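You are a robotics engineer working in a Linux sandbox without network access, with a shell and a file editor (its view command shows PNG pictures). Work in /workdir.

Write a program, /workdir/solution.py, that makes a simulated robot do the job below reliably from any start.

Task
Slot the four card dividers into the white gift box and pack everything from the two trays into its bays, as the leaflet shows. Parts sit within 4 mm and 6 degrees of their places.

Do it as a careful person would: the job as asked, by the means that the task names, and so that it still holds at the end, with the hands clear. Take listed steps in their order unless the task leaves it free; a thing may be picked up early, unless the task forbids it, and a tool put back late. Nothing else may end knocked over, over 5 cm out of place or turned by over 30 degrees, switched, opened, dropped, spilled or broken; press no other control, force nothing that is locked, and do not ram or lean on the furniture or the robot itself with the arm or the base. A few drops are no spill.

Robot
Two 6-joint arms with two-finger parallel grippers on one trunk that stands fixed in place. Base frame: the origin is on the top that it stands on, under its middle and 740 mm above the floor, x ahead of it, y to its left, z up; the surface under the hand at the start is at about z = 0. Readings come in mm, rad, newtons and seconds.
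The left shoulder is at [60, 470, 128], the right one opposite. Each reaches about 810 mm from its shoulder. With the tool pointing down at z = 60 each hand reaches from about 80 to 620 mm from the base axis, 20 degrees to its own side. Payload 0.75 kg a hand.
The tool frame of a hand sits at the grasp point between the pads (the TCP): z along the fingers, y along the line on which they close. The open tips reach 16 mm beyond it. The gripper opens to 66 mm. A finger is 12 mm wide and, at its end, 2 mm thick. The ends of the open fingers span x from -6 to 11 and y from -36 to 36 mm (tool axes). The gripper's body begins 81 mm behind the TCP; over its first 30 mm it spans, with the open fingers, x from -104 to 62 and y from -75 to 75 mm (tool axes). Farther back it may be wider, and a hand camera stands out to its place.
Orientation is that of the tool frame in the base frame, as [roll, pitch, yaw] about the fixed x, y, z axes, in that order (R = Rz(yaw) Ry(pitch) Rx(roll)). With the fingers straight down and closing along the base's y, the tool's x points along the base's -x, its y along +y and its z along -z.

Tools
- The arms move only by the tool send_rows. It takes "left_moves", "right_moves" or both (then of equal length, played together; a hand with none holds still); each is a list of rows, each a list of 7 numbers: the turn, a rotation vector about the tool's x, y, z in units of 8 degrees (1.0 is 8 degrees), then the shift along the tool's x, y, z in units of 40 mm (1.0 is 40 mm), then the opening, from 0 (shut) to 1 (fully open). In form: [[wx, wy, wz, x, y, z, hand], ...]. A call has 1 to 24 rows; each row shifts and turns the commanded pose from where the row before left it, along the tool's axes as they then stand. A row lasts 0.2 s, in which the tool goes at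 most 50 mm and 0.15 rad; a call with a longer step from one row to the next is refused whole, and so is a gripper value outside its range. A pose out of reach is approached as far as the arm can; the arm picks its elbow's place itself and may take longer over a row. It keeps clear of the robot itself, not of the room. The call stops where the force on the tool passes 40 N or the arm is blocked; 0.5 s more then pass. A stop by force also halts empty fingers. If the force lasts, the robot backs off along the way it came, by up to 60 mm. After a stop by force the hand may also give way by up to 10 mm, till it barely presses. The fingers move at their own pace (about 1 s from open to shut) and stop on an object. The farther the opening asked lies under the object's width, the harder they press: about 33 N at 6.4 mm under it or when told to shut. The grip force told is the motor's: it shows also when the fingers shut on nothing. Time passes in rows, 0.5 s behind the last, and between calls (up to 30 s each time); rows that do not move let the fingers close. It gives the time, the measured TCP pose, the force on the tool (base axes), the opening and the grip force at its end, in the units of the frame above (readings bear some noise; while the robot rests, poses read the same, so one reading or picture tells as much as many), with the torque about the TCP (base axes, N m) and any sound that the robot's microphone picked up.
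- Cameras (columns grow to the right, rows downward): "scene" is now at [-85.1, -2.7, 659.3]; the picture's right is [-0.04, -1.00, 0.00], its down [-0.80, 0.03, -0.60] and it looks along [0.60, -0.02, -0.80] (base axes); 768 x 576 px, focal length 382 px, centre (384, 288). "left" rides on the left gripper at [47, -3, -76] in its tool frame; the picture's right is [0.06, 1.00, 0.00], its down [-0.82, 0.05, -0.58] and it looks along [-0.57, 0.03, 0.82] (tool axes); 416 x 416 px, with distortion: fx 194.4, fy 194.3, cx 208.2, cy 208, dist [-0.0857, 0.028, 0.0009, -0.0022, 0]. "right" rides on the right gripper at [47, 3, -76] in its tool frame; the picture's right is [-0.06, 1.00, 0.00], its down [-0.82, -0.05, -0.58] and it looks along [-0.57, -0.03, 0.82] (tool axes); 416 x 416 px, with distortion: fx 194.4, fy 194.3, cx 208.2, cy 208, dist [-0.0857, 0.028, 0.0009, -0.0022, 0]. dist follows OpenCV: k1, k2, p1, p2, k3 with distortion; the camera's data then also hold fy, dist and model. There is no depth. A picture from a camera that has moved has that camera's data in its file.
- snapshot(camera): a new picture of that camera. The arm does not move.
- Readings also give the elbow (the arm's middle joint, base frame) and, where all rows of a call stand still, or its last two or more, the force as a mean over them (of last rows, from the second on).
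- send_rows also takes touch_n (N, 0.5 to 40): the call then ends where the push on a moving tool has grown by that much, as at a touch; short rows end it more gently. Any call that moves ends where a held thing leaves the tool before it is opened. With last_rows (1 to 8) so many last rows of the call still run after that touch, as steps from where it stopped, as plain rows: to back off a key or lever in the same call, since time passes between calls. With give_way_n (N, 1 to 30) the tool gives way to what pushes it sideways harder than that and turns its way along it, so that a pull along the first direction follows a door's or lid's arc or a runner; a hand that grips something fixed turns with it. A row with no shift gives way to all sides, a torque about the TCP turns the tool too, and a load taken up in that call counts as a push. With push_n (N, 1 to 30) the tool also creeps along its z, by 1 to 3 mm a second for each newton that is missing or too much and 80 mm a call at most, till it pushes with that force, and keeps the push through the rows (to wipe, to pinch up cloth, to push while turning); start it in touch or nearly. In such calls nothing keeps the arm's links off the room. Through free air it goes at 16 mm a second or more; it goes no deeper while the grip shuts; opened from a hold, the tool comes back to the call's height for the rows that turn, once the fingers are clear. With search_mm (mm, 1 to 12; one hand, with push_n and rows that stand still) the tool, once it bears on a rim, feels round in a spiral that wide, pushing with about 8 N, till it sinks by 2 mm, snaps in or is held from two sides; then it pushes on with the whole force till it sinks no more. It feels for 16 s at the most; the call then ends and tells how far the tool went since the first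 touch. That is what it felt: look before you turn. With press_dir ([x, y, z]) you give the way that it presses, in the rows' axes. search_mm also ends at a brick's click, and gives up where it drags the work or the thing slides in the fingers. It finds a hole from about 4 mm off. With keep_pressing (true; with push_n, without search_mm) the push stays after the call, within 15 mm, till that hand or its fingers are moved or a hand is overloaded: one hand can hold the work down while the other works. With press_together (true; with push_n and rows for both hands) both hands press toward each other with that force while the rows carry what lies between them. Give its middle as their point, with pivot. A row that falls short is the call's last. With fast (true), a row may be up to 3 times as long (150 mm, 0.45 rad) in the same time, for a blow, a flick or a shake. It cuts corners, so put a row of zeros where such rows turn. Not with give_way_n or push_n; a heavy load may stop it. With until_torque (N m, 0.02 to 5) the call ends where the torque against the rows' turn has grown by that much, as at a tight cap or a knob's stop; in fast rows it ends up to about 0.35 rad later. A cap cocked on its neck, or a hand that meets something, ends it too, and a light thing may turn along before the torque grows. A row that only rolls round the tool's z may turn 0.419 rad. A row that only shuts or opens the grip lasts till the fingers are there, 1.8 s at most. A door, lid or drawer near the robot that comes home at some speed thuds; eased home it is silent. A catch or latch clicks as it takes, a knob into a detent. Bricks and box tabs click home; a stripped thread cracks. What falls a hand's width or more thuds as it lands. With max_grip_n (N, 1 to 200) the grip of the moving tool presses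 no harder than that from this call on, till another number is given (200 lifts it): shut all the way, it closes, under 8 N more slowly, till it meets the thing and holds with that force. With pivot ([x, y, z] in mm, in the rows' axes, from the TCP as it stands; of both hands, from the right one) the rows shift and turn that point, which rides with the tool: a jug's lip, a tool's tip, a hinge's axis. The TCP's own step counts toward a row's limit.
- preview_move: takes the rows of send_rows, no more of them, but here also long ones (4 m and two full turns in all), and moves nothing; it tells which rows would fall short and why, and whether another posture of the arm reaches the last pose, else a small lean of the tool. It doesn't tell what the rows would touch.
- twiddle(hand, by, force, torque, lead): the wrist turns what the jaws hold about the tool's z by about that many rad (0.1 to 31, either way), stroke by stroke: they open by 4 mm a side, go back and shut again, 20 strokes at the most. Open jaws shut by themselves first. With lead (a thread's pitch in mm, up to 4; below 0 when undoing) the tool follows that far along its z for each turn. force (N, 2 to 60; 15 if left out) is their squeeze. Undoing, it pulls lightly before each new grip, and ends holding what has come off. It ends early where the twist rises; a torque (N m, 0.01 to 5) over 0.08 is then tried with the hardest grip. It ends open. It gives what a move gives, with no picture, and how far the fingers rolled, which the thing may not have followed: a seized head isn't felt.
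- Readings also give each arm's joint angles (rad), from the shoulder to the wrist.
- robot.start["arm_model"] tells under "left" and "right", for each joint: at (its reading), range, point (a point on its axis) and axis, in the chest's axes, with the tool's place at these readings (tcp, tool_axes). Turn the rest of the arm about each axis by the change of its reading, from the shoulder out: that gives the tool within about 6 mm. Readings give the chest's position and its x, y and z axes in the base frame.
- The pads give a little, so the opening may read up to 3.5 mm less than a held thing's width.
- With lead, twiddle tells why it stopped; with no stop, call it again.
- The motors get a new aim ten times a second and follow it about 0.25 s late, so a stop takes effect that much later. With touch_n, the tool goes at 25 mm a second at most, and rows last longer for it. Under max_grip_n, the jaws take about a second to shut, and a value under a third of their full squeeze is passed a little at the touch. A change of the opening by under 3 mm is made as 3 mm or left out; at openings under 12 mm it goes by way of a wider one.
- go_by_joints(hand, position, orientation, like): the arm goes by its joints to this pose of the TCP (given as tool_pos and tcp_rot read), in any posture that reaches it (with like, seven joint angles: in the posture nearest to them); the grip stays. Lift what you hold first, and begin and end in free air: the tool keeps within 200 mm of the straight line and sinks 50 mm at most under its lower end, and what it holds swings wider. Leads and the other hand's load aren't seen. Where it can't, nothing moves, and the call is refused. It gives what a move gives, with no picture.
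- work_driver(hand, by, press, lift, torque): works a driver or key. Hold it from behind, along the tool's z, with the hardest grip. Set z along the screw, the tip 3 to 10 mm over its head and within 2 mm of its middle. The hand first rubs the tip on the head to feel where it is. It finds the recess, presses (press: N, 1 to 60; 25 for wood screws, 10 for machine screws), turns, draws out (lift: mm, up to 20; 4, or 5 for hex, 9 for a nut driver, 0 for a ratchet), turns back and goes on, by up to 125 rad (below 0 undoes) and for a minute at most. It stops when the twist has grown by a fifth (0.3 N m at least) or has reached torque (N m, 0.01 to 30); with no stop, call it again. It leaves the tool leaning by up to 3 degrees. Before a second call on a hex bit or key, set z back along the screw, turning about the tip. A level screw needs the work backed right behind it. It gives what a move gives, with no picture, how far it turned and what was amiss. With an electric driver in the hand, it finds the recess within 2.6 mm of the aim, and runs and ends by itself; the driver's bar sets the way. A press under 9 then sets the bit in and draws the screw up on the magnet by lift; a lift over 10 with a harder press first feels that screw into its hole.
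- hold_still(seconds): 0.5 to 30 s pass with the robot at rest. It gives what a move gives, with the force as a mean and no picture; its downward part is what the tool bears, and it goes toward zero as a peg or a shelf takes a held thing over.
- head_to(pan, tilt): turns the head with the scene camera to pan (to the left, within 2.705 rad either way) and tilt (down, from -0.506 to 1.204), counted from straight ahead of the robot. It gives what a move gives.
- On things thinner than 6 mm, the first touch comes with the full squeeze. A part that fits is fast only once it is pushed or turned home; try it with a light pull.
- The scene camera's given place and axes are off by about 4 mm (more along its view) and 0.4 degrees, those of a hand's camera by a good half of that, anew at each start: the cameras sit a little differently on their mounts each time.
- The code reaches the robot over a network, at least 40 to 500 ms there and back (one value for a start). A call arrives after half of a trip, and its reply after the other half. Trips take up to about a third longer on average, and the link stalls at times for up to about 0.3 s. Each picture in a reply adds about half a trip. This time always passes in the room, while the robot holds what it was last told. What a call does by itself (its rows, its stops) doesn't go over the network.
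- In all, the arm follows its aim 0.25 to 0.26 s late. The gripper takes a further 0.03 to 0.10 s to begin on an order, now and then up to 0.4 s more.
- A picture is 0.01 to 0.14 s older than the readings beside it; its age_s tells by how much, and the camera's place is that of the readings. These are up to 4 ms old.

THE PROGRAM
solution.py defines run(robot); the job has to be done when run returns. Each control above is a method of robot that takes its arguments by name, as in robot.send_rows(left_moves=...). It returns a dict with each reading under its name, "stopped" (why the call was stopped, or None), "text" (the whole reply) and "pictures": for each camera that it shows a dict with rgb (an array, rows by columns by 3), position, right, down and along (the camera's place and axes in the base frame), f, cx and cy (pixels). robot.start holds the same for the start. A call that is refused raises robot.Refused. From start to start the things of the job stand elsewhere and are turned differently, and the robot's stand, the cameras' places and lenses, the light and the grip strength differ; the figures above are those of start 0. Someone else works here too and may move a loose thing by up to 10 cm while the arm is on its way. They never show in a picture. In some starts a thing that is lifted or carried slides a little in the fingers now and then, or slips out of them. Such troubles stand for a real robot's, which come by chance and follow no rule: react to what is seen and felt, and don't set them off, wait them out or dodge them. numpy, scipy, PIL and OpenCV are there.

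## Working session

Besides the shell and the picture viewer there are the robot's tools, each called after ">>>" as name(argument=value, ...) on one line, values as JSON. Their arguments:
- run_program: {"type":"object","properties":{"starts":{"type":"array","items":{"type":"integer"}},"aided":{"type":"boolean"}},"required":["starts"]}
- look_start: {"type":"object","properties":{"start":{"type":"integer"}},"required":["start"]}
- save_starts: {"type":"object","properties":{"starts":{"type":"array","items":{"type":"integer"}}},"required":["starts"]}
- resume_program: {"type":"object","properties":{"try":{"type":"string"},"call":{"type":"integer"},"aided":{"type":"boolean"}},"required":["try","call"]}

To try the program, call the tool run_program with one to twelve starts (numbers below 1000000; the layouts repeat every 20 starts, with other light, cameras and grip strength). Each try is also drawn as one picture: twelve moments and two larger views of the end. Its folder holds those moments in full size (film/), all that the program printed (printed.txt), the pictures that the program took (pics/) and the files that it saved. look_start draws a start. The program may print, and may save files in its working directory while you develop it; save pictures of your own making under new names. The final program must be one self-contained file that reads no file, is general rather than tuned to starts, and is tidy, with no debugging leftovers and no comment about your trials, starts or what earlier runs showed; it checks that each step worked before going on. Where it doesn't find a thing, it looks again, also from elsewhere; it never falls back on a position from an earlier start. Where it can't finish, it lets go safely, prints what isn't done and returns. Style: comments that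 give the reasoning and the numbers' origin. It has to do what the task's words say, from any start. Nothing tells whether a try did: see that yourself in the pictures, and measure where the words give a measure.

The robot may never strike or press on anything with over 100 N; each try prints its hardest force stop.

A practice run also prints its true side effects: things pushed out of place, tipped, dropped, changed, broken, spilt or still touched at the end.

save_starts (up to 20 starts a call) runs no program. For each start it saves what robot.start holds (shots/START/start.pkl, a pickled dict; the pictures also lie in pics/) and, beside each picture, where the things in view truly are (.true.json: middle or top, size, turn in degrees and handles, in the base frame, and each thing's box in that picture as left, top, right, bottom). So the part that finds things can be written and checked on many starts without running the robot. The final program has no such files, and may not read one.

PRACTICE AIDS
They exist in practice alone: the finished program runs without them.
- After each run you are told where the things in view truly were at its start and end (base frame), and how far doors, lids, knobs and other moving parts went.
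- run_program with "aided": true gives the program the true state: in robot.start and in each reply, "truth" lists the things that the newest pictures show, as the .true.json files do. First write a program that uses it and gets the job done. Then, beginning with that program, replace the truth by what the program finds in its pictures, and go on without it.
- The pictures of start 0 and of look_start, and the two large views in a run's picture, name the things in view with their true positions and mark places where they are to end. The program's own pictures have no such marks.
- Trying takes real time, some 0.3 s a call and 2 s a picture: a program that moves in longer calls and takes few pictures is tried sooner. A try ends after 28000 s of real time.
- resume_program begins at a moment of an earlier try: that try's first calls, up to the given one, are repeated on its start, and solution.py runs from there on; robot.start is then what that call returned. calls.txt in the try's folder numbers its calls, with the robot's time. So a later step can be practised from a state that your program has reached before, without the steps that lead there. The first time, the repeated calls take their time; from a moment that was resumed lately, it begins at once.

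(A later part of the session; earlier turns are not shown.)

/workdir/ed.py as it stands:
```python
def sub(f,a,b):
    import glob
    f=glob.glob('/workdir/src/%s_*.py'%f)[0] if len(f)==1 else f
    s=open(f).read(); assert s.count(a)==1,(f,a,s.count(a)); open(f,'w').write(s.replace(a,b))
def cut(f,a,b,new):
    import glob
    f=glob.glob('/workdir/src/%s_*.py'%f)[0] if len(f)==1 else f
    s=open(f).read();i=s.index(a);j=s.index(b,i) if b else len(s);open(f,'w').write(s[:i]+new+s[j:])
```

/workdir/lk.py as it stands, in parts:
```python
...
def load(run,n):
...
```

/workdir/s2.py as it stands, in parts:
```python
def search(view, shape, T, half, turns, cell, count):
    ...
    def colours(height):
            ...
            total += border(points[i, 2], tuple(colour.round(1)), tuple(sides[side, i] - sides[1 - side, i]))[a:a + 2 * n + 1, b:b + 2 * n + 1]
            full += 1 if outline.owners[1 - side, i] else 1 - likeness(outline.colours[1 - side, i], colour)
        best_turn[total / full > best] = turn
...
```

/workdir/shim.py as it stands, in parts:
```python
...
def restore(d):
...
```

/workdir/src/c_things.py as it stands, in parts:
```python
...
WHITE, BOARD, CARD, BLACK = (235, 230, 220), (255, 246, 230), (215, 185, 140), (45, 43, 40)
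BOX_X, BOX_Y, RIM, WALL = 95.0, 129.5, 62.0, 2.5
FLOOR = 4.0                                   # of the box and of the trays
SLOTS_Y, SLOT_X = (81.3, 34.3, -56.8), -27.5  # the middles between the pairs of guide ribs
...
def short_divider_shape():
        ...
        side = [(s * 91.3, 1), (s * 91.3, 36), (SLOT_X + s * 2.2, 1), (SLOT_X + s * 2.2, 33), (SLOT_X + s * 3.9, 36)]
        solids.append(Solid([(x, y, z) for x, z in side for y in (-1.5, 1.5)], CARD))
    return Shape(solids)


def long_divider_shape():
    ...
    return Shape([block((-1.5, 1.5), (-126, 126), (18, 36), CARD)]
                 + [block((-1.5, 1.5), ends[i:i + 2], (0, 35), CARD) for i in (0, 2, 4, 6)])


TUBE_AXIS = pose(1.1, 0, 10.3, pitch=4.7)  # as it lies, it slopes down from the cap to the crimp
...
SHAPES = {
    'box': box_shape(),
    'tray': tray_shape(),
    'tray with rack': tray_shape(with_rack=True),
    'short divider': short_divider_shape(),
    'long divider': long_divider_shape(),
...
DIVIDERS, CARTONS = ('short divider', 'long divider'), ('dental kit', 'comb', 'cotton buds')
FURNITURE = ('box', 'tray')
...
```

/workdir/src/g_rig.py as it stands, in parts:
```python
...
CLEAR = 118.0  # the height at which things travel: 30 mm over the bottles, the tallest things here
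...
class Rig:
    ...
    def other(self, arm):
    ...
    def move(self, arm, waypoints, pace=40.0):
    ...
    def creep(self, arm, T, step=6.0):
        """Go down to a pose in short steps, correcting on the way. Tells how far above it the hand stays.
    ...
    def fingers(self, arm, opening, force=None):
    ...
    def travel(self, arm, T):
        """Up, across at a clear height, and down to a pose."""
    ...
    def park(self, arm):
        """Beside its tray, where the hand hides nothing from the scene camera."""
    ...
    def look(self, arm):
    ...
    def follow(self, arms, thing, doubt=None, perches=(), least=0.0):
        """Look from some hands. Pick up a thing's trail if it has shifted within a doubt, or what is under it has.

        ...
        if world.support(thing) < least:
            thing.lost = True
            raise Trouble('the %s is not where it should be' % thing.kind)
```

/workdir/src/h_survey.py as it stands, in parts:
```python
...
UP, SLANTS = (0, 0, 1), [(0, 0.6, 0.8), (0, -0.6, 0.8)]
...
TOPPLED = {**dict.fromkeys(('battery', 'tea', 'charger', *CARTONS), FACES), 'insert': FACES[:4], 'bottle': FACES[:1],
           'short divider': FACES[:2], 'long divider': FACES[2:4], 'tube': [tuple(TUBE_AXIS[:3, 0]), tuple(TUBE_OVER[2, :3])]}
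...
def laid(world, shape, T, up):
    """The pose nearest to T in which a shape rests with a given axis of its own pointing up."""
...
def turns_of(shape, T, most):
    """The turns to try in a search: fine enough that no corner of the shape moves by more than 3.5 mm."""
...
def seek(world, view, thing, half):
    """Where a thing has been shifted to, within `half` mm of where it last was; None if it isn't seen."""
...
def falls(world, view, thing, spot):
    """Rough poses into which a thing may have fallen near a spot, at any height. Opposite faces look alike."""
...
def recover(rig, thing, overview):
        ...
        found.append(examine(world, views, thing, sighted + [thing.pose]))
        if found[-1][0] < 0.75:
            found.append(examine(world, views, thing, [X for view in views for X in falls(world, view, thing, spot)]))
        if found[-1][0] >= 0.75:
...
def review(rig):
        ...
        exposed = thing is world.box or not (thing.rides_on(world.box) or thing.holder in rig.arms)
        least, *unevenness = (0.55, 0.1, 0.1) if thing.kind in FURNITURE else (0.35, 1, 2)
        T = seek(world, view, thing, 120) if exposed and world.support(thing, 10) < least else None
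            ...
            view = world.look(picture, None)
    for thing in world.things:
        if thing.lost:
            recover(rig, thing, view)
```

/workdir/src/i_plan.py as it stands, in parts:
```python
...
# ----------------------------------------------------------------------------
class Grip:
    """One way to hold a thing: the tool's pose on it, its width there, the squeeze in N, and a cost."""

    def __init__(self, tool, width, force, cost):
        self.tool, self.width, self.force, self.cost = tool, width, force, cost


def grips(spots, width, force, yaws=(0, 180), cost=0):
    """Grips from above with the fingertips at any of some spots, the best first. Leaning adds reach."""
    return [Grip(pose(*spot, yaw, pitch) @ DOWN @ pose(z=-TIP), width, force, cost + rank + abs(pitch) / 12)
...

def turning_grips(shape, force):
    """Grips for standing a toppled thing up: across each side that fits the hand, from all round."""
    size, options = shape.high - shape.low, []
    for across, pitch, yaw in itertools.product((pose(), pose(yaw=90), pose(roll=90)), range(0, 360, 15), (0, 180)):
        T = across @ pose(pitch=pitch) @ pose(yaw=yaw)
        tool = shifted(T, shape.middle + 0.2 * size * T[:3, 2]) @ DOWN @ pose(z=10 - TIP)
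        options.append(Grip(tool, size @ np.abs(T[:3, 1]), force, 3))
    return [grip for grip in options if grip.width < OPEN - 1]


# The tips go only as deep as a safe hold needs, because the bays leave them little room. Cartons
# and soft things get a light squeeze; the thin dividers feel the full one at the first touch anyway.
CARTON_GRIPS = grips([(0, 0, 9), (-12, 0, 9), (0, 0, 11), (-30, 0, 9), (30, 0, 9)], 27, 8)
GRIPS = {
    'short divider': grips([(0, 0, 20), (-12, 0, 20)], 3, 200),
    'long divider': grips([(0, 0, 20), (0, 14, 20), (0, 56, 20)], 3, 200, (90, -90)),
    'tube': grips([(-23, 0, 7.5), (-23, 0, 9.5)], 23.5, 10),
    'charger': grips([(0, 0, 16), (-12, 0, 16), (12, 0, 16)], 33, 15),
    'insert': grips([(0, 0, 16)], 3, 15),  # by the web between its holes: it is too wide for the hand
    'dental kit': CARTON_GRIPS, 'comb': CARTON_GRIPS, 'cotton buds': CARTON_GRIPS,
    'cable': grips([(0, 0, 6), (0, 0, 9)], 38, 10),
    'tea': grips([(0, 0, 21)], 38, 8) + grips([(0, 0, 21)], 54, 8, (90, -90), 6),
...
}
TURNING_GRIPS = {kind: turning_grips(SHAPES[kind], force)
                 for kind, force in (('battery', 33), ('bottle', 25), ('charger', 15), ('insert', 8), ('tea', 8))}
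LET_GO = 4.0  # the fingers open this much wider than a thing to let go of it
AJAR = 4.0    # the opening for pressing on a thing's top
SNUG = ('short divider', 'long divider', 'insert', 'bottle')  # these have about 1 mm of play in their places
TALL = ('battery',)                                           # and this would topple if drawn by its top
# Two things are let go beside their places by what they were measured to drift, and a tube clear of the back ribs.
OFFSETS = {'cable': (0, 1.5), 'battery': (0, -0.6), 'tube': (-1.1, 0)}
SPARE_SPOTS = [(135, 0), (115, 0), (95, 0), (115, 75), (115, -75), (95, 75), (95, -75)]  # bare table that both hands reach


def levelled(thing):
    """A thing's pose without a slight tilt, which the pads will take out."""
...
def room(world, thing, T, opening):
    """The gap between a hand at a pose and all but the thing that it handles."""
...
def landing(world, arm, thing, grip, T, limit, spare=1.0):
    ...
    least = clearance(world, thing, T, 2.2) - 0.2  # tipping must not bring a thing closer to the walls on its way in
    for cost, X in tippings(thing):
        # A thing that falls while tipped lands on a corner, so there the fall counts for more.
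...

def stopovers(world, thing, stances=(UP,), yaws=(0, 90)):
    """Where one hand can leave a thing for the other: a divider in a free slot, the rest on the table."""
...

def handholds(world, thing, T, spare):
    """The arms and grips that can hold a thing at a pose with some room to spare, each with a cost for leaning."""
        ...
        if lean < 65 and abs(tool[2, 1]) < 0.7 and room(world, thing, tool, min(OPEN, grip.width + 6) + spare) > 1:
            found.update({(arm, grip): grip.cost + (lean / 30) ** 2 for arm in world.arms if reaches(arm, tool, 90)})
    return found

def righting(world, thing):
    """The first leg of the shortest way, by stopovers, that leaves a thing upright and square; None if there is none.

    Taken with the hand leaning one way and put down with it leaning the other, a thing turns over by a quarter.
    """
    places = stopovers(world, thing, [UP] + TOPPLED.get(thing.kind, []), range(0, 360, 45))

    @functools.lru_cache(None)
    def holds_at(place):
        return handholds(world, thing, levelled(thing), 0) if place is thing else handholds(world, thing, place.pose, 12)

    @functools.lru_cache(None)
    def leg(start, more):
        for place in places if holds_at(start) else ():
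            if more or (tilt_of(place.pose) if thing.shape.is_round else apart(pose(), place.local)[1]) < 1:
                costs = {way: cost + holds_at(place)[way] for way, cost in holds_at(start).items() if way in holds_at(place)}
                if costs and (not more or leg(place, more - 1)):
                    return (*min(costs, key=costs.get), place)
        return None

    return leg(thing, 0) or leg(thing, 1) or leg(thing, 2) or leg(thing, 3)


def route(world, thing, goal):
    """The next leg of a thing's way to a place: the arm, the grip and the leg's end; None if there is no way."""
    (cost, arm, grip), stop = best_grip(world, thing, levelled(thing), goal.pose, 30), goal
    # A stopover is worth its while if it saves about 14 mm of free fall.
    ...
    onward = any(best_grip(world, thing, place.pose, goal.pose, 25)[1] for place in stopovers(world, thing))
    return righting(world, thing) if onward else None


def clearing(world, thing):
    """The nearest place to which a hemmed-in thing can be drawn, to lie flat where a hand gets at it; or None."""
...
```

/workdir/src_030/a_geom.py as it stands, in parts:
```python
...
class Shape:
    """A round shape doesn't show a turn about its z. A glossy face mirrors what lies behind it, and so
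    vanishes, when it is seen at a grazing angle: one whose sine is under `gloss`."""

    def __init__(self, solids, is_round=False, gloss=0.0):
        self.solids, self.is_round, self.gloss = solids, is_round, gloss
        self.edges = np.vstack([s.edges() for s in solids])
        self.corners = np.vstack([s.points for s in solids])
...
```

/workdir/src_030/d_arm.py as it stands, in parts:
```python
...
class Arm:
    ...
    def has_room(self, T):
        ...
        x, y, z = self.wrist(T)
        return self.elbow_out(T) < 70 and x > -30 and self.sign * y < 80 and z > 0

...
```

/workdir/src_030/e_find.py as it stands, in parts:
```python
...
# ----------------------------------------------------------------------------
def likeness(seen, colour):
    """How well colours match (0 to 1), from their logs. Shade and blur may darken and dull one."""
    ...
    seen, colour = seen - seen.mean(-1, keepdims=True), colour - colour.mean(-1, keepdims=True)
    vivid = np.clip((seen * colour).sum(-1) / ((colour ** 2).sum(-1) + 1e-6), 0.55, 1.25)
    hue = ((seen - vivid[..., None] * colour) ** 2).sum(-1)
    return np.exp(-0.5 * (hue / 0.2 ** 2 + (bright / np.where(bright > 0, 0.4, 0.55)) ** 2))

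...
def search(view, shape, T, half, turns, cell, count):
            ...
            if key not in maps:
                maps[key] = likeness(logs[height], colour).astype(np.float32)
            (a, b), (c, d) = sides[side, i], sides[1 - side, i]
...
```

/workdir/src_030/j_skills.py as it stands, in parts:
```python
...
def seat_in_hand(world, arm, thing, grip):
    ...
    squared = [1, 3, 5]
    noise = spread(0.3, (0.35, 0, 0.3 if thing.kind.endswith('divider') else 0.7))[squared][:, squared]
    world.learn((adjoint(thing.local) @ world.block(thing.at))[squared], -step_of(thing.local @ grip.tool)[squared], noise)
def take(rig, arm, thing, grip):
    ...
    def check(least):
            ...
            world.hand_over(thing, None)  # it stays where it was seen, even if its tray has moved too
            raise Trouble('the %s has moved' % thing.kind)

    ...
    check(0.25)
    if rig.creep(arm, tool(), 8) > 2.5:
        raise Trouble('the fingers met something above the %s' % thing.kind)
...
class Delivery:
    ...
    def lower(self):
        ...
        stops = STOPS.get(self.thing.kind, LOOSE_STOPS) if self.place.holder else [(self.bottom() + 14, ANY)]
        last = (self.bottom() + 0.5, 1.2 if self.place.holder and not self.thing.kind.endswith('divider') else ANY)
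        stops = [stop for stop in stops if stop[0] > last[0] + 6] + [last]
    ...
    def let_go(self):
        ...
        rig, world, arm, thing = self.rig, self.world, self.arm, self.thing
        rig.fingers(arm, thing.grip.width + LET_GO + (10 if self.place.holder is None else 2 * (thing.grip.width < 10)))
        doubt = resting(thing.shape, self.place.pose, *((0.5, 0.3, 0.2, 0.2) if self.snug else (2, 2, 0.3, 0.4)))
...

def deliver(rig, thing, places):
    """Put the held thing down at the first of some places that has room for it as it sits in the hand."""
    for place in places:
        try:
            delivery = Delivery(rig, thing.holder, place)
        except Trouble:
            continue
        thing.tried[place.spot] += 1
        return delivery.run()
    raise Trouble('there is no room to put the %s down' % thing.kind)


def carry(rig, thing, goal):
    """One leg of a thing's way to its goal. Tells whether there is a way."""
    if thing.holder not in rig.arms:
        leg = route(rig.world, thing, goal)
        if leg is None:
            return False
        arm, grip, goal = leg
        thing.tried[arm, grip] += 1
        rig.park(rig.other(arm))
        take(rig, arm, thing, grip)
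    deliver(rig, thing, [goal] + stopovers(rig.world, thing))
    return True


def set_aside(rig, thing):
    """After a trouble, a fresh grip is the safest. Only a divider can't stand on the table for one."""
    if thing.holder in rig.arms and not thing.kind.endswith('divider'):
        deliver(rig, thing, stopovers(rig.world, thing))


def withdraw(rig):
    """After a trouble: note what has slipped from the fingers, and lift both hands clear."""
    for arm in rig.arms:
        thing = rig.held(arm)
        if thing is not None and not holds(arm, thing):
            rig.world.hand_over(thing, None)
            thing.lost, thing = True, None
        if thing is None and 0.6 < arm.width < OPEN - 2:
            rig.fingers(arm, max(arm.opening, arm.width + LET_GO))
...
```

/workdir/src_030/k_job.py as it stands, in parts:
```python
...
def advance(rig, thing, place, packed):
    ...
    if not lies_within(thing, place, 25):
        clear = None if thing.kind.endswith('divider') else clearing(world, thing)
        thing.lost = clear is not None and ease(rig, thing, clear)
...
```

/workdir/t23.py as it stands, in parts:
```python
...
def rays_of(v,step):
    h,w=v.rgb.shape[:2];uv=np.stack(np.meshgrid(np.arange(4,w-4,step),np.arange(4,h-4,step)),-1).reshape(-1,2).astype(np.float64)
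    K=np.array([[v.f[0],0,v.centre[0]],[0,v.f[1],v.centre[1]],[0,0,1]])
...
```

View /workdir/v/a.png

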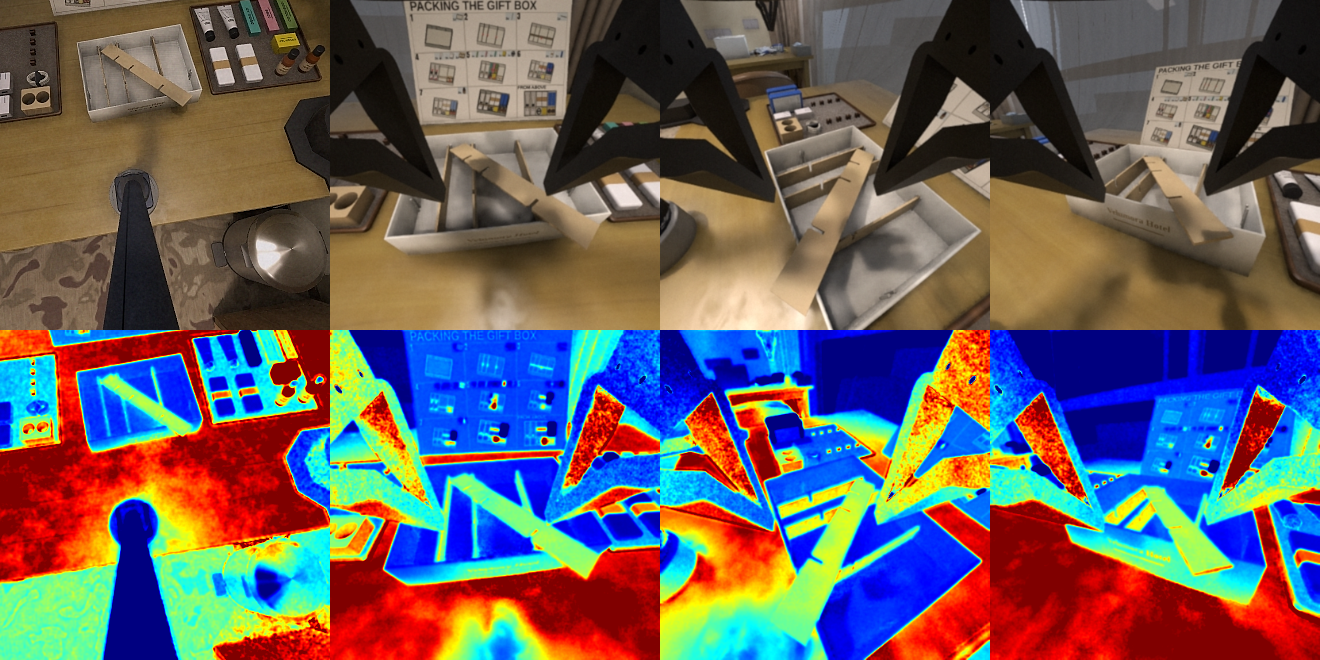

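```bash
cd /workdir && export OMP_NUM_THREADS=1 OPENBLAS_NUM_THREADS=1; python3 - <<'EOF'
from ed import *
sub('e',"def likeness(seen, colour):","def likeness(seen, colour, tolerance=0.2):")
sub('e',"+ 1e-6), 0.55, 1.25)","+ 1e-6), 1 - 2.25 * tolerance, 1 + 1.25 * tolerance)")
sub('e',"hue / 0.2 ** 2","hue / tolerance ** 2")
sub('e',"likeness(logs[height], colour).astype","likeness(logs[height], colour, shape.tolerance).astype")
sub('e',"likeness(outline.colours[1 - side, i], colour)","likeness(outline.colours[1 - side, i], colour, shape.tolerance)")
sub('a','''one whose sine is under `gloss`."""

    def __init__(self, solids, is_round=False, gloss=0.0):
        self.solids, self.is_round, self.gloss = solids, is_round, gloss
''','''one whose sine is under `gloss`. In a search, its hue
    may be off by `tolerance`; that has to be small for plain card, which has nearly the table's hue."""

    def __init__(self, solids, is_round=False, gloss=0.0, tolerance=0.2):
        self.solids, self.is_round, self.gloss, self.tolerance = solids, is_round, gloss, tolerance
''')
sub('c','''for y in (-1.5, 1.5)], CARD))
    return Shape(solids)''','''for y in (-1.5, 1.5)], CARD))
    return Shape(solids, tolerance=0.07)''')
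sub('c',"CARD) for i in (0, 2, 4, 6)])","CARD) for i in (0, 2, 4, 6)], tolerance=0.07)")
EOF
cat > t87.py <<'EOF'
from t86 import *
run='runs/030_start37';kind,ns=next(cases(run));w,views,t,tr=setup(run,kind,ns)
d=load(run,ns[0]);views=[restore(d['after']).view(d['pic'],None)]+views
sh=t.shape;spot=t.middle*(1,1,0)
for v in views:
  for up in (UP,(1,0,0)):
    X=raised(laid(w,sh,shifted(t.pose,spot-t.middle),up),45);t0=time.time()
    print(['%.2f %s %.0f'%(s,apply(P,sh.middle)[:2].round(),np.arctan(P[1,1]/P[0,1])/DEG) for s,P in search(v,sh,X,120,turns_of(sh,X,90),2,3)],'%.1f'%(time.time()-t0))
EOF
timeout 300 python3 t87.py
```

```text
['0.33 [239. -56.] 44', '0.31 [255. -40.] 44', '0.30 [261. -34.] 44'] 0.8
['0.45 [269. -68.] 44', '0.42 [259. -78.] 44', '0.41 [279. -58.] 44'] 0.7
['0.23 [181. -78.] -86', '0.22 [179. -54.] -86', '0.22 [349. -58.] -88'] 0.8
['0.35 [271. -68.] 44', '0.34 [287. -52.] 44', '0.34 [263. -76.] 44'] 0.6
['0.36 [ 199. -168.] 66', '0.30 [303. -64.] 39', '0.30 [ 209. -146.] 66'] 0.8
['0.27 [275. -62.] 41', '0.24 [249. -84.] 41', '0.24 [289. -50.] 41'] 0.5
['0.24 [ 345. -114.] 4', '0.20 [ 323. -116.] 4', '0.20 [163. -96.] -86'] 0.8
['0.19 [285. -52.] 45', '0.19 [331. -14.] 41', '0.18 [259. -78.] 45'] 0.6
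```

```bash
cd /workdir && export OMP_NUM_THREADS=1 OPENBLAS_NUM_THREADS=1; cat > e62.py <<'EOF'
from ed import *
sub('h',"[X for view in views for X in falls(world, view, thing, spot)]))","guesses))")
sub('h',"        if found[-1][0] < 0.75:\n","        if found[-1][0] < 0.9:\n            guesses = [X for view in [overview] + views for X in falls(world, view, thing, spot)]\n")
cut('h',"        least, *unevenness =","    for thing in world.things:\n        if thing.lost",'''        loose = thing.kind not in FURNITURE
        T = seek(world, view, thing, 120) if exposed and world.support(thing, 10) < (0.35 if loose else 0.55) else None
        if T is not None:
            world.stand(thing, T, resting(thing.shape, T, 3, 2))
            thing.lost = loose  # only a close look tells whether it has tipped or turned over
            view = world.look(picture, None)
''')
cut('i','class Grip:','def grips(','''class Grip:
    """One way to hold a thing: the tool's pose on it, its width there, the squeeze in N, a cost,
    and by how much the fingers aim lower so as to feel what the thing lies on."""

    def __init__(self, tool, width, force, cost, sink=0.0):
        self.tool, self.width, self.force, self.cost, self.sink = tool, width, force, cost, sink


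''')
sub('i','''# The tips go only as deep''','''def edge_grips(lengthwise):
    """A fallen divider is lifted by its edges, gently, and off its middle, which stays free for the other hand."""
    return [Grip(lengthwise @ pose(x, 0, 18, roll=roll) @ pose(0, 0, -depth, yaw, pitch) @ DOWN @ pose(z=-TIP), 36, 5,
                 abs(x) / 30 + abs(pitch) / 12 - depth / 5, 0 if depth else 2.5)
            for x, roll, yaw, (depth, pitch) in
            itertools.product((-44, 48, -72, 68), (90, -90), (0, 180), ((6, 0), (6, -15), (6, 15), (0, 0)))]


# The tips go only as deep''')
sub('i',"CARTON_GRIPS = grips([(0, 0, 9), (-12, 0, 9), (0, 0, 11), (-30, 0, 9), (30, 0, 9)], 27, 8)\n","")
sub('i',"    'dental kit': CARTON_GRIPS, 'comb': CARTON_GRIPS, 'cotton buds': CARTON_GRIPS,\n","    **dict.fromkeys(CARTONS, grips([(0, 0, 9), (-12, 0, 9), (0, 0, 11), (-30, 0, 9), (30, 0, 9)], 27, 8)),\n")
cut('i',"TURNING_GRIPS = {","LET_GO =",'''TURNING_GRIPS = {
    **{kind: turning_grips(SHAPES[kind], force) for kind, force in (('battery', 33), ('bottle', 25), ('charger', 15))},
    **{kind: turning_grips(SHAPES[kind], 8) for kind in ('insert', 'tea', *CARTONS)},
    'tube': [Grip(TUBE_AXIS @ pose(-24, 0, 0, yaw, pitch) @ DOWN @ pose(z=4 - TIP), 23.5, 12, 3)
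             for yaw in (0, 180) for pitch in range(0, 360, 15)],
    'short divider': edge_grips(pose()),
    'long divider': edge_grips(pose(yaw=90)),
}
''')
cut('i',"SNUG = (","# Two things are let go",'''SNUG = (*DIVIDERS, 'insert', 'bottle')  # these have about 1 mm of play in their places
TALL = ('battery',)                     # and this would topple if drawn by its top
''')
sub('i',"    for cost, X in tippings(thing):","    for cost, X in tippings(thing) if tilt_of(T) < 45 else [(0, pose())]:")
cut('i',"def stopovers(","def handholds",'''def stopovers(world, thing, any_way_up=False):
    """Where a hand can leave a thing for a new grip: on the table, but an upright divider in a free slot."""
    stances = [UP] * (thing.kind not in DIVIDERS) + TOPPLED.get(thing.kind, []) * any_way_up
    places = [Place(world.box, pose(0, y, FLOOR)) for y in SLOTS_Y if thing.kind == 'short divider']
    places += [Place(None, laid(world, thing.shape, pose(*spot, 0, yaw), up))
               for spot, up, yaw in itertools.product(SPARE_SPOTS, stances, range(0, 360, 45) if any_way_up else (0, 90))]
    others = world.bodies(thing) + [(MAST, pose())]
    return [place for place in places if max(apart(place.pose, thing.pose)) > 15 and thing.tried[place.spot] < 3
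            and gap([(thing.shape, raised(place.pose, 1))], others, 30) > (0.3 if place.holder else 20)]


def meetings(thing):
    """Places in the air where one hand can take a divider from the other; each leans toward its own side."""
    yaws = {'short divider': (0,), 'long divider': (90, -90)}.get(thing.kind, ())
    return [Place(None, pose(190, 0, CLEAR, roll=roll) @ pose(yaw=yaw)) for roll in (50, -50) for yaw in yaws]


''')
cut('i',"def righting(","def route",'''def righting(world, thing):
    """The first leg of the shortest way, by stopovers, that leaves a thing upright and square, or a divider at
    a meeting of the hands; None if there is none.

    Taken with the hand leaning one way and put down with it leaning the other, a thing turns over by a quarter.
    """
    places = stopovers(world, thing, any_way_up=True)
    ends = meetings(thing) or [place for place in places if tilt_of(place.pose) < 1
                               and (thing.shape.is_round or abs(yaw_of(place.pose)) < 1)]

    @functools.lru_cache(None)
    def holds_at(place):
        return handholds(world, thing, levelled(thing), 0) if place is thing else handholds(world, thing, place.pose, 12)

    @functools.lru_cache(None)
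    def leg(start, more):
        for place in (places if more else ends) if holds_at(start) else ():
            costs = {way: cost + holds_at(place)[way] for way, cost in holds_at(start).items() if way in holds_at(place)}
            if costs and (not more or leg(place, more - 1)):
                return (*min(costs, key=costs.get), place)
        return None

    return leg(thing, 0) or leg(thing, 1) or leg(thing, 2) or leg(thing, 3)


''')
sub('i',"grip.cost + (lean / 30) ** 2 for arm in world.arms if reaches(arm, tool, 90)})","grip.cost + (lean / 30) ** 2 + thing.tried[arm, grip] / 4\n                          for arm in world.arms if reaches(arm, tool, 90)})")
sub('i',"    return righting(world, thing) if onward else None","    return righting(world, thing) if onward or thing.kind in DIVIDERS else None")
sub('j',"    if rig.creep(arm, tool(), 8) > 2.5:","    if rig.creep(arm, tool(-grip.sink), 8) > 2.5 + grip.sink:")
sub('j',"            raise Trouble('the %s has moved' % thing.kind)","            thing.lost = True\n            raise Trouble('the %s has moved' % thing.kind)")
sub('j',"0.3 if thing.kind.endswith('divider') else","0.3 if thing.kind in DIVIDERS else")
sub('j',"and not self.thing.kind.endswith('divider') else","and self.thing.kind not in DIVIDERS else")
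cut('j',"def deliver(","def withdraw",'''def deliver(rig, thing, places):
    """Put the held thing down at the first of some places, or else of the stopovers, that suits it as it sits in the hand."""
    for place in places + stopovers(rig.world, thing) + stopovers(rig.world, thing, any_way_up=True):
        try:
            delivery = Delivery(rig, thing.holder, place)
        except Trouble:
            continue
        thing.tried[place.spot] += 1
        return delivery.run()
    raise Trouble('there is no room to put the %s down' % thing.kind)


def pass_across(rig, thing, meeting, goal):
    """Hold a divider out by its edges, for the other hand to take it by its faces."""
    world, giver, taker = rig.world, thing.holder, rig.other(thing.holder)
    rig.travel(giver, meeting.pose @ inv(thing.local))
    for place, grip in itertools.product([goal] + stopovers(world, thing), GRIPS[thing.kind]):
        T = thing.pose @ grip.tool
        if (reaches(taker, T, 0, 0) and gap(hand_bodies(T, 30), hand_bodies(giver.pose, OPEN)) > 5
                and landing(world, taker, thing, grip, place.pose, 10)[1] is not None):
            break
    else:
        raise Trouble('the other hand cannot take the %s over' % thing.kind)
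    rig.travel(taker, T @ pose(z=-70))
    rig.fingers(taker, 30)
    for back in (30, 10, 0):
        world.loosen(thing.at, seen_from(thing.local, pose(z=TIP), spread(0.5, 1)))
        rig.follow([taker, giver], thing, in_fingers(thing, 5, 6))
        check_hold(giver, thing)
        rig.move(taker, [thing.pose @ grip.tool @ pose(z=-back)], pace=5)
    rig.fingers(taker, 0, grip.force)
    rig.fingers(giver, OPEN)
    thing.grip = grip
    seat_in_hand(world, taker, thing, grip)
    rig.move(giver, [giver.pose @ pose(z=-60)], pace=10)
    rig.park(giver)
    check_hold(taker, thing)


def carry(rig, thing, goal):
    """One leg of a thing's way to its goal. Tells whether there is a way."""
    if thing.holder not in rig.arms:
        leg = route(rig.world, thing, goal)
        if leg is None:
            return False
        arm, grip, stop = leg
        thing.tried[arm, grip] += 1
        rig.park(rig.other(arm))
        take(rig, arm, thing, grip)
        if lowest(thing.shape, stop.pose) > RIM:
            pass_across(rig, thing, stop, goal)
        else:
            goal = stop
    deliver(rig, thing, [goal])
    return True


def set_aside(rig, thing):
    """After a trouble, a fresh grip is the safest. Only an upright divider can't stand on the table for one."""
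    if thing.holder in rig.arms and not (thing.kind in DIVIDERS and thing.grip in GRIPS[thing.kind]):
        deliver(rig, thing, [])


''')
sub('j',"(10 if self.place.holder is None else 2 * (thing.grip.width < 10))","(20 if self.place.holder is None else 2 * (thing.grip.width < 10))")
sub('k',"None if thing.kind.endswith('divider') else clearing(world, thing)","clearing(world, thing)")
EOF
python3 e62.py; grep -n "endswith" src/*.py; cat > t89.py <<'EOF'
"""righting chains"""
from t72 import *
rs=np.random.default_rng(1)
for run in sys.argv[1].split(','):
  for n in map(int,sys.argv[2:]):
    w,done=cp('030_start'+run,n);kind,x,y,z=PACKING[n];goal=Place(w.box,pose(x,y,FLOOR+z))
    t=min((t for t in w.of_kind(kind) if t not in done),key=lambda t:apart(t.pose,w.box.pose)[0]);T0=t.pose
    for up in TOPPLED[kind]:
      for yaw in (0,180):
        t.tried.clear();T=laid(w,t.shape,about(apply(T0,t.shape.middle),pose(yaw=yaw))@T0 if kind not in DIVIDERS else pose(140,200,0,yaw+rs.uniform(-15,15)+90*(n<3)),up);w.stand(t,T,spread(1,1));out=[];t0=time.time()
        for k in range(6):
            r=route(w,t,goal)
            if r is None: out.append('NONE');break
            a,g,p=r;out.append('%s w%.0f %.0f>%.0f'%(a.side[0],g.width,tilt_of(t.pose@g.tool@DOWN),tilt_of(p.pose@g.tool@DOWN)))
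            if p is goal or lowest(t.shape,p.pose)>RIM: break
            w.put(t,p.holder,p.local,spread(1,1));t.tried[p.spot]+=1
        print(run,kind,np.round(up),yaw,' | '.join(out),'%.0fs'%(time.time()-t0),flush=True)
EOF
(timeout 500 python3 t89.py 30,37 0 3 4 > o1.txt & timeout 500 python3 t89.py 37 6 9 > o2.txt; wait); cat o1.txt o2.txt
```

```text
30 short divider [0 1 0] 0 l w36 0>40 0s
30 short divider [0 1 0] 180 l w36 0>40 0s
30 short divider [ 0 -1  0] 0 l w36 0>0 | r w36 0>40 2s
30 short divider [ 0 -1  0] 180 l w36 0>0 | r w36 0>40 3s
30 long divider [1 0 0] 0 l w36 0>40 0s
30 long divider [1 0 0] 180 l w36 0>40 0s
30 long divider [-1  0  0] 0 l w36 0>0 | r w36 0>40 3s
30 long divider [-1  0  0] 180 l w36 0>40 0s
30 tube [ 1.  0. -0.] 0 NONE 15s
30 tube [ 1.  0. -0.] 180 NONE 15s
30 tube [-0.  0. -1.] 0 NONE 15s
30 tube [-0.  0. -1.] 180 NONE 16s
37 short divider [0 1 0] 0 l w36 0>40 0s
37 short divider [0 1 0] 180 l w36 0>40 0s
37 short divider [ 0 -1  0] 0 l w36 0>0 | r w36 0>40 2s
37 short divider [ 0 -1  0] 180 l w36 0>0 | r w36 0>40 2s
37 long divider [1 0 0] 0 l w36 0>40 0s
37 long divider [1 0 0] 180 NONE 3s
37 long divider [-1  0  0] 0 l w36 0>40 0s
37 long divider [-1  0  0] 180 l w36 0>40 0sTraceback (most recent call last):
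  File "/workdir/t89.py", line 6, in <module>
    w,done=cp('030_start'+run,n);kind,x,y,z=PACKING[n];goal=Place(w.box,pose(x,y,FLOOR+z))
           ~~^^^^^^^^^^^^^^^^^^^
  File "/workdir/t72.py", line 3, in cp
    d,done=pickle.load(open('runs/%s/cp%02d.pkl'%(run,n),'rb'));w=restore(d);return w,[w.things[i] for i in done]
                       ~~~~^^^^^^^^^^^^^^^^^^^^^^^^^^^^^^^^^^^
FileNotFoundError: [Errno 2] No such file or directory: 'runs/030_start37/cp06.pkl'
Traceback (most recent call last):
  File "/workdir/t89.py", line 6, in <module>
    w,done=cp('030_start'+run,n);kind,x,y,z=PACKING[n];goal=Place(w.box,pose(x,y,FLOOR+z))
           ~~^^^^^^^^^^^^^^^^^^^
  File "/workdir/t72.py", line 3, in cp
    d,done=pickle.load(open('runs/%s/cp%02d.pkl'%(run,n),'rb'));w=restore(d);return w,[w.things[i] for i in done]
                       ~~~~^^^^^^^^^^^^^^^^^^^^^^^^^^^^^^^^^^^
FileNotFoundError: [Errno 2] No such file or directory: 'runs/030_start37/cp04.pkl'
```

```bash
cd /workdir && export OMP_NUM_THREADS=1 OPENBLAS_NUM_THREADS=1; cat > t90.py <<'EOF'
from t72 import *
w,done=cp('030_start30',4);t=w.of_kind('tube')[0]
for up in [UP]+TOPPLED['tube']:
    T=laid(w,t.shape,pose(135,0,0,90),up)
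    print(np.round(up),[(i,round(tilt_of(T@g.tool@DOWN)),round(room(w,t,T@g.tool,41),1)) for i,g in enumerate(TURNING_GRIPS['tube']) if 30<tilt_of(T@g.tool@DOWN)<70])
EOF
timeout 100 python3 t90.py | sed 's/np.float64//g'
```

```text
[0 0 1] [(2, 35, (5.6)), (3, 50, (-8.4)), (4, 65, (-43.8)), (20, 55, (1.8)), (21, 40, (2.7)), (27, 40, (5.3)), (28, 55, (-21.9)), (44, 65, (-10.5)), (45, 50, (2.1)), (46, 35, (3.3))]
[ 1.  0. -0.] [(2, 60, 6.0), (3, 45, 6.0), (4, 30, 6.0), (9, 45, 6.0), (10, 60, (-13.0)), (38, 60, 6.0), (39, 45, 6.0), (40, 30, 6.0), (44, 30, 6.0), (45, 45, 6.0), (46, 60, (-13.0))]
[-0.  0. -1.] [(8, 65, (-11.8)), (9, 50, (0.7)), (10, 35, (2.0)), (15, 40, (4.0)), (16, 55, (-23.3)), (32, 55, (0.5)), (33, 40, (1.4)), (38, 35, (4.2)), (39, 50, (-9.7)), (40, 65, (-45.1))]
```

```bash
cd /workdir && export OMP_NUM_THREADS=1 OPENBLAS_NUM_THREADS=1; cat > t90.py <<'EOF'
from t72 import *
w,done=cp('030_start30',4);t=w.of_kind('tube')[0];G=TURNING_GRIPS['tube'];print(w.box.middle)
goal=Place(w.box,pose(*PACKING[4][1:3],FLOOR))
print([(p.spot,round(yaw_of(p.pose)),best_grip(w,t,p.pose,goal.pose,25)[0]) for p in stopovers(w,t)])
for p in stopovers(w,t,True):
    h=[(a.side[0],G.index(g)) for a,g in handholds(w,t,p.pose,12) if g in G and G.index(g) in(2,45,38,9)]
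    if h and abs(apply(p.pose,t.shape.middle)[1])<9: print(apply(p.pose,t.shape.middle).round(),round(tilt_of(p.pose)),h)
EOF
timeout 100 python3 t90.py | sed 's/np.float64//g' | head -30
```

```text
[326.19  -8.6   31.15]
[(((135.0), (0.0)), 0, (7.418645451569223)), (((135.0), (0.0)), 90, 25), (((115.0), (0.0)), 0, (8.112474505041323)), (((115.0), (0.0)), 90, 25), (((95.0), (0.0)), 90, 25), (((115.0), (75.0)), 0, (7.418645451569223)), (((115.0), (75.0)), 90, 25), (((115.0), (-75.0)), 0, (6.719873803535984)), (((115.0), (-75.0)), 90, 25), (((95.0), (75.0)), 0, (8.112474505041323)), (((95.0), (75.0)), 90, 25), (((95.0), (-75.0)), 0, (7.812424207601712)), (((95.0), (-75.0)), 90, 25)]
[135.  -0.  14.] 0 [('r', 2)]
[135.   0.   6.] 171 [('r', 38)]
[115.  -0.  14.] 0 [('r', 2)]
[115.   0.   6.] 171 [('r', 38)]
```

```bash
cd /workdir && export OMP_NUM_THREADS=1 OPENBLAS_NUM_THREADS=1; cat > t90.py <<'EOF'
from t72 import *
w,done=cp('030_start30',4);t=w.of_kind('tube')[0];G=TURNING_GRIPS['tube'];a=w.arms[1]
print(a.limits.T,a.points[1])
for spot in ((135,0),(115,-75),(135,-150)):
  for yaw in (0,45,90):
    print(spot,yaw,[p for p in range(-65,66,5) if reaches(a,pose(*spot,25,yaw,p)@DOWN,90)])
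for up in [UP]+TOPPLED['tube']:
    T=laid(w,t.shape,pose(135,0,0,90),up)
    print([(i,Rotation.from_matrix((T@G[i].tool@DOWN)[:3,:3]).as_euler('xyz',degrees=True).round()[1]) for i in (2,3,9,10,15,21,27,33,38,39,45,46)])
EOF
timeout 100 python3 t90.py | sed 's/np.float64//g' | head -30
```

```text
[[-3.05 -1.82  0.03 -3.05 -1.83 -3.05]
 [ 3.05  1.22  3.11  3.05  2.2   3.05]] [  60.  -470.   127.9]
(135, 0) 0 [-20, -15, -10, -5, 0, 5, 10, 15, 20, 25, 30, 35, 40, 45, 50, 55]
(135, 0) 45 [-15, -10, -5, 0, 5, 10, 15, 20, 25]
(135, 0) 90 [-35, -30, -25, -20, -15, -10, -5, 0, 5, 10, 15, 20]
(115, -75) 0 [-25, -20, -15, -10, -5, 0, 5, 10, 15, 20, 25, 30, 35, 40, 45, 50, 55]
(115, -75) 45 [-35, -30, -25, -20, -15, -10, -5, 0, 5, 10, 15, 20, 25, 30, 35, 40]
(115, -75) 90 [-30, -25, -20, -15, -10, -5, 0, 5, 10, 15, 20, 25, 30]
(135, -150) 0 [-30, -25, -20, -15, -10, -5, 0, 5, 10, 15, 20, 25, 30, 35, 40, 45, 50, 55]
(135, -150) 45 [-40, -35, -30, -25, -20, -15, -10, -5, 0, 5, 10, 15, 20, 25, 30, 35, 40, 45]
(135, -150) 90 [-30, -25, -20, -15, -10, -5, 0, 5, 10, 15, 20, 25, 30, 35, 40]
[(2, (35.0)), (3, (50.0)), (9, (40.0)), (10, (25.0)), (15, (-50.0)), (21, (-40.0)), (27, (40.0)), (33, (50.0)), (38, (-25.0)), (39, (-40.0)), (45, (-50.0)), (46, (-35.0))]
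[(2, (-60.0)), (3, (-45.0)), (9, (45.0)), (10, (60.0)), (15, (45.0)), (21, (-45.0)), (27, (45.0)), (33, (-45.0)), (38, (-60.0)), (39, (-45.0)), (45, (45.0)), (46, (60.0))]
[(2, (-25.0)), (3, (-40.0)), (9, (-50.0)), (10, (-35.0)), (15, (40.0)), (21, (50.0)), (27, (-50.0)), (33, (-40.0)), (38, (35.0)), (39, (50.0)), (45, (40.0)), (46, (25.0))]
```

```bash
cd /workdir && export OMP_NUM_THREADS=1 OPENBLAS_NUM_THREADS=1; python3 - <<'EOF'
from ed import *
sub('d',"x > -30 and","x > -70 and")
sub('i',"  # bare table that both hands reach\n","  # bare table that both hands reach\nTURNING_SPOTS = [(125, 170), (125, -170)]                                             # and where one hand can lean far\n")
cut('i',"    places += [Place(None, laid(","def meetings",'''    spots, yaws = (SPARE_SPOTS + TURNING_SPOTS, range(0, 360, 45)) if any_way_up else (SPARE_SPOTS, (0, 90))
    places += [Place(None, laid(world, thing.shape, pose(*spot, 0, yaw), up))
               for spot, up, yaw in itertools.product(spots, stances, yaws)]
    return [place for place in places if max(apart(place.pose, thing.pose)) > 15 and thing.tried[place.spot] < 3
            and gap([(thing.shape, raised(place.pose, 1))], world.bodies(thing), 30) > (0.3 if place.holder else 20)
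            and gap([(thing.shape, place.pose)], [(MAST, pose())]) > 5]


''')
sub('i',"TUBE_AXIS @ pose(-24, 0, 0, yaw, pitch) @ DOWN @ pose(z=4 - TIP), 23.5, 12, 3)\n             for yaw in (0, 180) for pitch in range(0, 360, 15)]","TUBE_AXIS @ pose(-18, 0, 0, yaw, pitch) @ DOWN @ pose(z=3 - TIP), 25, 12, 3)\n             for yaw in (0, 180) for pitch in range(0, 360, 10)]")
EOF
(timeout 550 python3 t89.py 30,32 4 6 3 > o1.txt & timeout 550 python3 t89.py 32 9 16 18 13 > o2.txt; wait); cat o1.txt o2.txt
```

```text
30 tube [ 1.  0. -0.] 0 r w25 50>45 | r w24 16>16 | l w24 0>0 27s
30 tube [ 1.  0. -0.] 180 r w25 0>0 | r w25 50>45 | l w24 0>0 52s
30 tube [-0.  0. -1.] 0 r w25 45>50 | r w25 0>0 | r w25 50>45 | r w24 16>16 | l w24 0>0 80s
30 tube [-0.  0. -1.] 180 NONE 28s
30 charger [0 1 0] 0 l w48 45>45 | l w48 15>15 | l w33 0>0 62s
30 charger [0 1 0] 180 l w48 0>0 | r w48 45>45 | r w33 0>0 | l w33 0>0 75s
30 charger [ 0 -1  0] 0 l w24 0>0 | l w48 45>45 | l w33 0>0 37s
30 charger [ 0 -1  0] 180 l w48 45>45 | l w33 0>0 7s
30 charger [1 0 0] 0 l w24 0>0 | l w32 45>45 | l w33 0>0 135s
30 charger [1 0 0] 180 l w32 45>45 | l w48 0>0 | l w33 0>0 34s
32 dental kit [0 1 0] 0 NONE 48s
32 dental kit [0 1 0] 180 NONE 47s
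32 dental kit [ 0 -1  0] 0 NONE 46s
32 dental kit [ 0 -1  0] 180 NONE 47s
32 dental kit [1 0 0] 0 NONE 46s
32 dental kit [1 0 0] 180 NONE 47s
32 dental kit [-1  0  0] 0 NONE 47s
32 dental kit [-1  0  0] 180 NONE 47s
32 dental kit [ 0  0 -1] 0 NONE 47s
32 dental kit [ 0  0 -1] 180 NONE 48s
32 battery [0 1 0] 0 NONE 1s
32 battery [0 1 0] 180 NONE 1s
32 battery [ 0 -1  0] 0 NONE 1s
32 battery [ 0 -1  0] 180 NONE 1s
32 battery [1 0 0] 0 l w28 0>0 | l w28 45>45 | l w28 0>0 | r w28 0>0 27s
32 battery [1 0 0] 180 l w64 0>0 | l w28 45>45 | l w28 0>0 | r w28 0>0 26s
```

```bash
cd /workdir && export OMP_NUM_THREADS=1 OPENBLAS_NUM_THREADS=1; python3 - <<'EOF'
from ed import *
cut('i',"def turning_grips(","def edge_grips",'''def turning_grips(shape, force):
    """Grips for standing a toppled thing up: across each side that fits the hand, from all round."""
    size, options = shape.high - shape.low, []
    for across, pitch, yaw in itertools.product((pose(), pose(yaw=90), pose(roll=90)), range(0, 360, 15), (0, 180)):
        T = across @ pose(pitch=pitch) @ pose(yaw=yaw)
        tool = shifted(T, shape.middle + 0.2 * size * T[:3, 2]) @ DOWN @ pose(z=min(10, size.min() - 13) - TIP)
        options.append(Grip(tool, size @ np.abs(T[:3, 1]), force, 3))
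    return [grip for grip in options if grip.width < OPEN - 1]


''')
sub('i',"    'tube': [Grip(TUBE_AXIS","    # Not from the end with the crimp, which would stand between the fingers.\n    'tube': [Grip(TUBE_AXIS")
sub('i',"TUBE_AXIS @ pose(-18, 0, 0, yaw, pitch) @ DOWN","TUBE_AXIS @ pose(-18, pitch=pitch) @ pose(yaw=yaw) @ DOWN")
sub('i',"for pitch in range(0, 360, 10)]","for pitch in range(-230, 51, 10)]")
cut('i',"def handholds(","def route",'''def can_hold(world, thing, T, arm, grip, spare):
    """Whether a hand can hold a thing at a pose, with some room to spare."""
    tool = T @ grip.tool
    return (tilt_of(tool @ DOWN) < 65 and abs(tool[2, 1]) < 0.7 and reaches(arm, tool, 90)
            and room(world, thing, tool, min(OPEN, grip.width + 6) + spare) > 1)


def handholds(world, thing, T, spare):
    """The arms and grips that can hold a thing at a pose."""
    return [way for way in itertools.product(world.arms, GRIPS[thing.kind] + TURNING_GRIPS.get(thing.kind, []))
            if can_hold(world, thing, T, *way, spare)]


def righting(world, thing):
    """The first leg of the shortest way, by stopovers, that leaves a thing upright and square, or a divider at
    a meeting of the hands; None if there is none.

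    Taken with the hand leaning one way and put down with it leaning the other, a thing turns over by a quarter.
    The search goes backward from the ends, one leg at a time.
    """
    def cost(leg):
        arm, grip, place = leg
        leans = [tilt_of(T @ grip.tool @ DOWN) / 30 for T in (thing.pose, place.pose)]
        return grip.cost + grip.width / 20 + np.square(leans).sum() + thing.tried[arm, grip] / 4

    places, first = stopovers(world, thing, any_way_up=True), handholds(world, thing, levelled(thing), 0)
    ends = meetings(thing) or [place for place in places if tilt_of(place.pose) < 1
                               and (thing.shape.is_round or abs(yaw_of(place.pose)) < 1)]
    known = set()
    while ends and first:
        legs = [(*way, place) for place in ends for way in first if can_hold(world, thing, place.pose, *way, 12)]
        if legs:
            return min(legs, key=cost)
        onward = {way for place in ends for way in handholds(world, thing, place.pose, 12)} - known
        ends = [place for place in places if any(can_hold(world, thing, place.pose, *way, 12) for way in onward)]
        places, known = [place for place in places if place not in ends], known | onward
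    return None


''')
cut('i',"    spots, yaws = (SPARE","def meetings",'''    places = list(filter(is_open, places))
    for up, yaw in itertools.product(stances, range(0, 360, 45) if any_way_up else (0, 90)):
        for spots in [SPARE_SPOTS] + TURNING_SPOTS * any_way_up:
            row = filter(is_open, (Place(None, laid(world, thing.shape, pose(*spot, 0, yaw), up)) for spot in spots))
            places += itertools.islice(row, 1 if any_way_up else None)
    return places


''')
sub('i','''    stances = [UP] * (thing.kind''','''    def is_open(place):
        body = [(thing.shape, raised(place.pose, 1))]
        return (max(apart(place.pose, thing.pose)) > 15 and thing.tried[place.spot] < 3 and gap(body, [(MAST, pose())]) > 5
                and gap(body, world.bodies(thing), 30) > (0.3 if place.holder else 20))

    stances = [UP] * (thing.kind''')
cut('i',"SPARE_SPOTS = ","def levelled",'''# Bare table that both hands reach, and beside that, where one of them can lean far to both sides.
SPARE_SPOTS = [(135, 0), (115, 0), (95, 0), (115, 75), (115, -75), (95, 75), (95, -75)]
TURNING_SPOTS = [[(125, 170), (110, 220)], [(125, -170), (110, -220)]]


''')
EOF
sed -i 's/for k in range(6)/for k in range(8)/; s/@T0 if kind not in DIVIDERS/@shifted(T0,(130*(kind=="battery"),-40*(kind=="battery"),0)) if kind not in DIVIDERS/' t89.py
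(timeout 560 python3 t89.py 32 4 6 3 > o1.txt & timeout 560 python3 t89.py 32 9 18 16 > o2.txt; wait); cat o1.txt o2.txt
```

```text
32 tube [ 1.  0. -0.] 0 NONE 6s
32 tube [ 1.  0. -0.] 180 NONE 6s
32 tube [-0.  0. -1.] 0 NONE 6s
32 tube [-0.  0. -1.] 180 NONE 6s
32 charger [0 1 0] 0 l w24 0>0 | l w48 45>45 | r w33 8>8 23s
32 charger [0 1 0] 180 l w48 0>0 | l w48 45>45 | r w33 8>8 23s
32 charger [ 0 -1  0] 0 l w24 0>0 | r w24 0>0 | l w48 45>45 | l w33 0>0 21s
32 charger [ 0 -1  0] 180 l w48 45>45 | l w33 0>0 5s
32 charger [1 0 0] 0 l w24 0>0 | l w32 45>45 | r w33 8>8 30s
32 charger [1 0 0] 180 l w32 45>45 | r w33 8>8 20s
32 charger [-1  0  0] 0 l w32 45>45 | l w33 24>24 6s
32 charger [-1  0  0] 180 l w24 0>0 | l w32 45>45 | l w33 24>24 17s
32 charger [ 0  0 -1] 0 l w32 15>15 | l w48 45>45 | l w48 30>30 | l w48 45>45 | r w33 8>8 47s
32 charger [ 0  0 -1] 180 l w32 15>15 | l w48 45>45 | r w24 0>0 | r w48 0>0 | l w48 45>45 | l w33 0>0 61s
32 long divider [1 0 0] 0 l w36 0>40 0s
32 long divider [1 0 0] 180 NONE 2s
32 long divider [-1  0  0] 0 l w36 0>40 0s
32 long divider [-1  0  0] 180 l w36 0>40 0s
32 dental kit [0 1 0] 0 r w17 0>0 | l w17 30>60 | l w27 0>0 | l w27 66>24 22s
32 dental kit [0 1 0] 180 r w17 0>0 | l w17 30>60 | l w27 0>0 | l w27 66>24 24s
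32 dental kit [ 0 -1  0] 0 r w17 0>0 | l w17 30>60 | l w17 0>0 | l w27 66>24 22s
32 dental kit [ 0 -1  0] 180 r w17 0>0 | l w17 30>60 | r w27 45>45 | r w27 0>0 20s
32 dental kit [1 0 0] 0 r w27 45>45 | r w27 0>0 2s
32 dental kit [1 0 0] 180 r w17 0>0 | l w27 45>45 | l w27 0>0 | r w27 0>0 12s
32 dental kit [-1  0  0] 0 r w17 30>30 | l w27 66>24 4s
32 dental kit [-1  0  0] 180 r w17 30>30 | l w27 66>24 4s
32 dental kit [ 0  0 -1] 0 r w27 30>30 | l w27 45>45 | r w17 30>30 | l w27 66>24 22s
32 dental kit [ 0  0 -1] 180 r w27 0>0 | r w27 45>45 | l w17 0>0 | l w27 66>24 21s
32 bottle [0 1 0] 0 r w28 0>0 | l w28 45>45 | l w20 0>0 | r w20 0>0 10s
32 bottle [0 1 0] 180 r w28 45>45 | r w20 0>0 1s
32 battery [0 1 0] 0 l w64 30>60 | l w28 0>0 | l w28 60>30 | l w28 0>0 | r w28 0>0 9s
32 battery [0 1 0] 180 l w64 15>15 | l w64 30>60 | l w28 30>30 | l w28 45>45 | l w28 0>0 | r w28 0>0 21s
32 battery [ 0 -1  0] 0 l w64 30>30 | r w64 45>45 | l w28 60>30 | l w28 0>0 | r w28 0>0 8s
32 battery [ 0 -1  0] 180 l w64 15>15 | l w64 30>60 | r w28 45>45 | r w28 0>0 20s
32 battery [1 0 0] 0 l w28 45>45 | l w28 0>0 | r w28 0>0 2s
32 battery [1 0 0] 180 l w28 15>15 | r w28 45>45 | r w28 0>0 9s
32 battery [-1  0  0] 0 l w28 0>0 | l w28 60>30 | l w28 0>0 | r w28 0>0 3s
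32 battery [-1  0  0] 180 l w28 15>15 | r w28 0>0 | r w28 60>30 | r w28 0>0 9s
32 battery [ 0  0 -1] 0 l w28 0>0 | r w28 30>60 | r w64 0>0 | l w28 45>45 | l w28 0>0 | r w28 0>0 22s
32 battery [ 0  0 -1] 180 l w28 45>45 | r w64 0>0 | r w28 60>30 | r w28 0>0 9s
```

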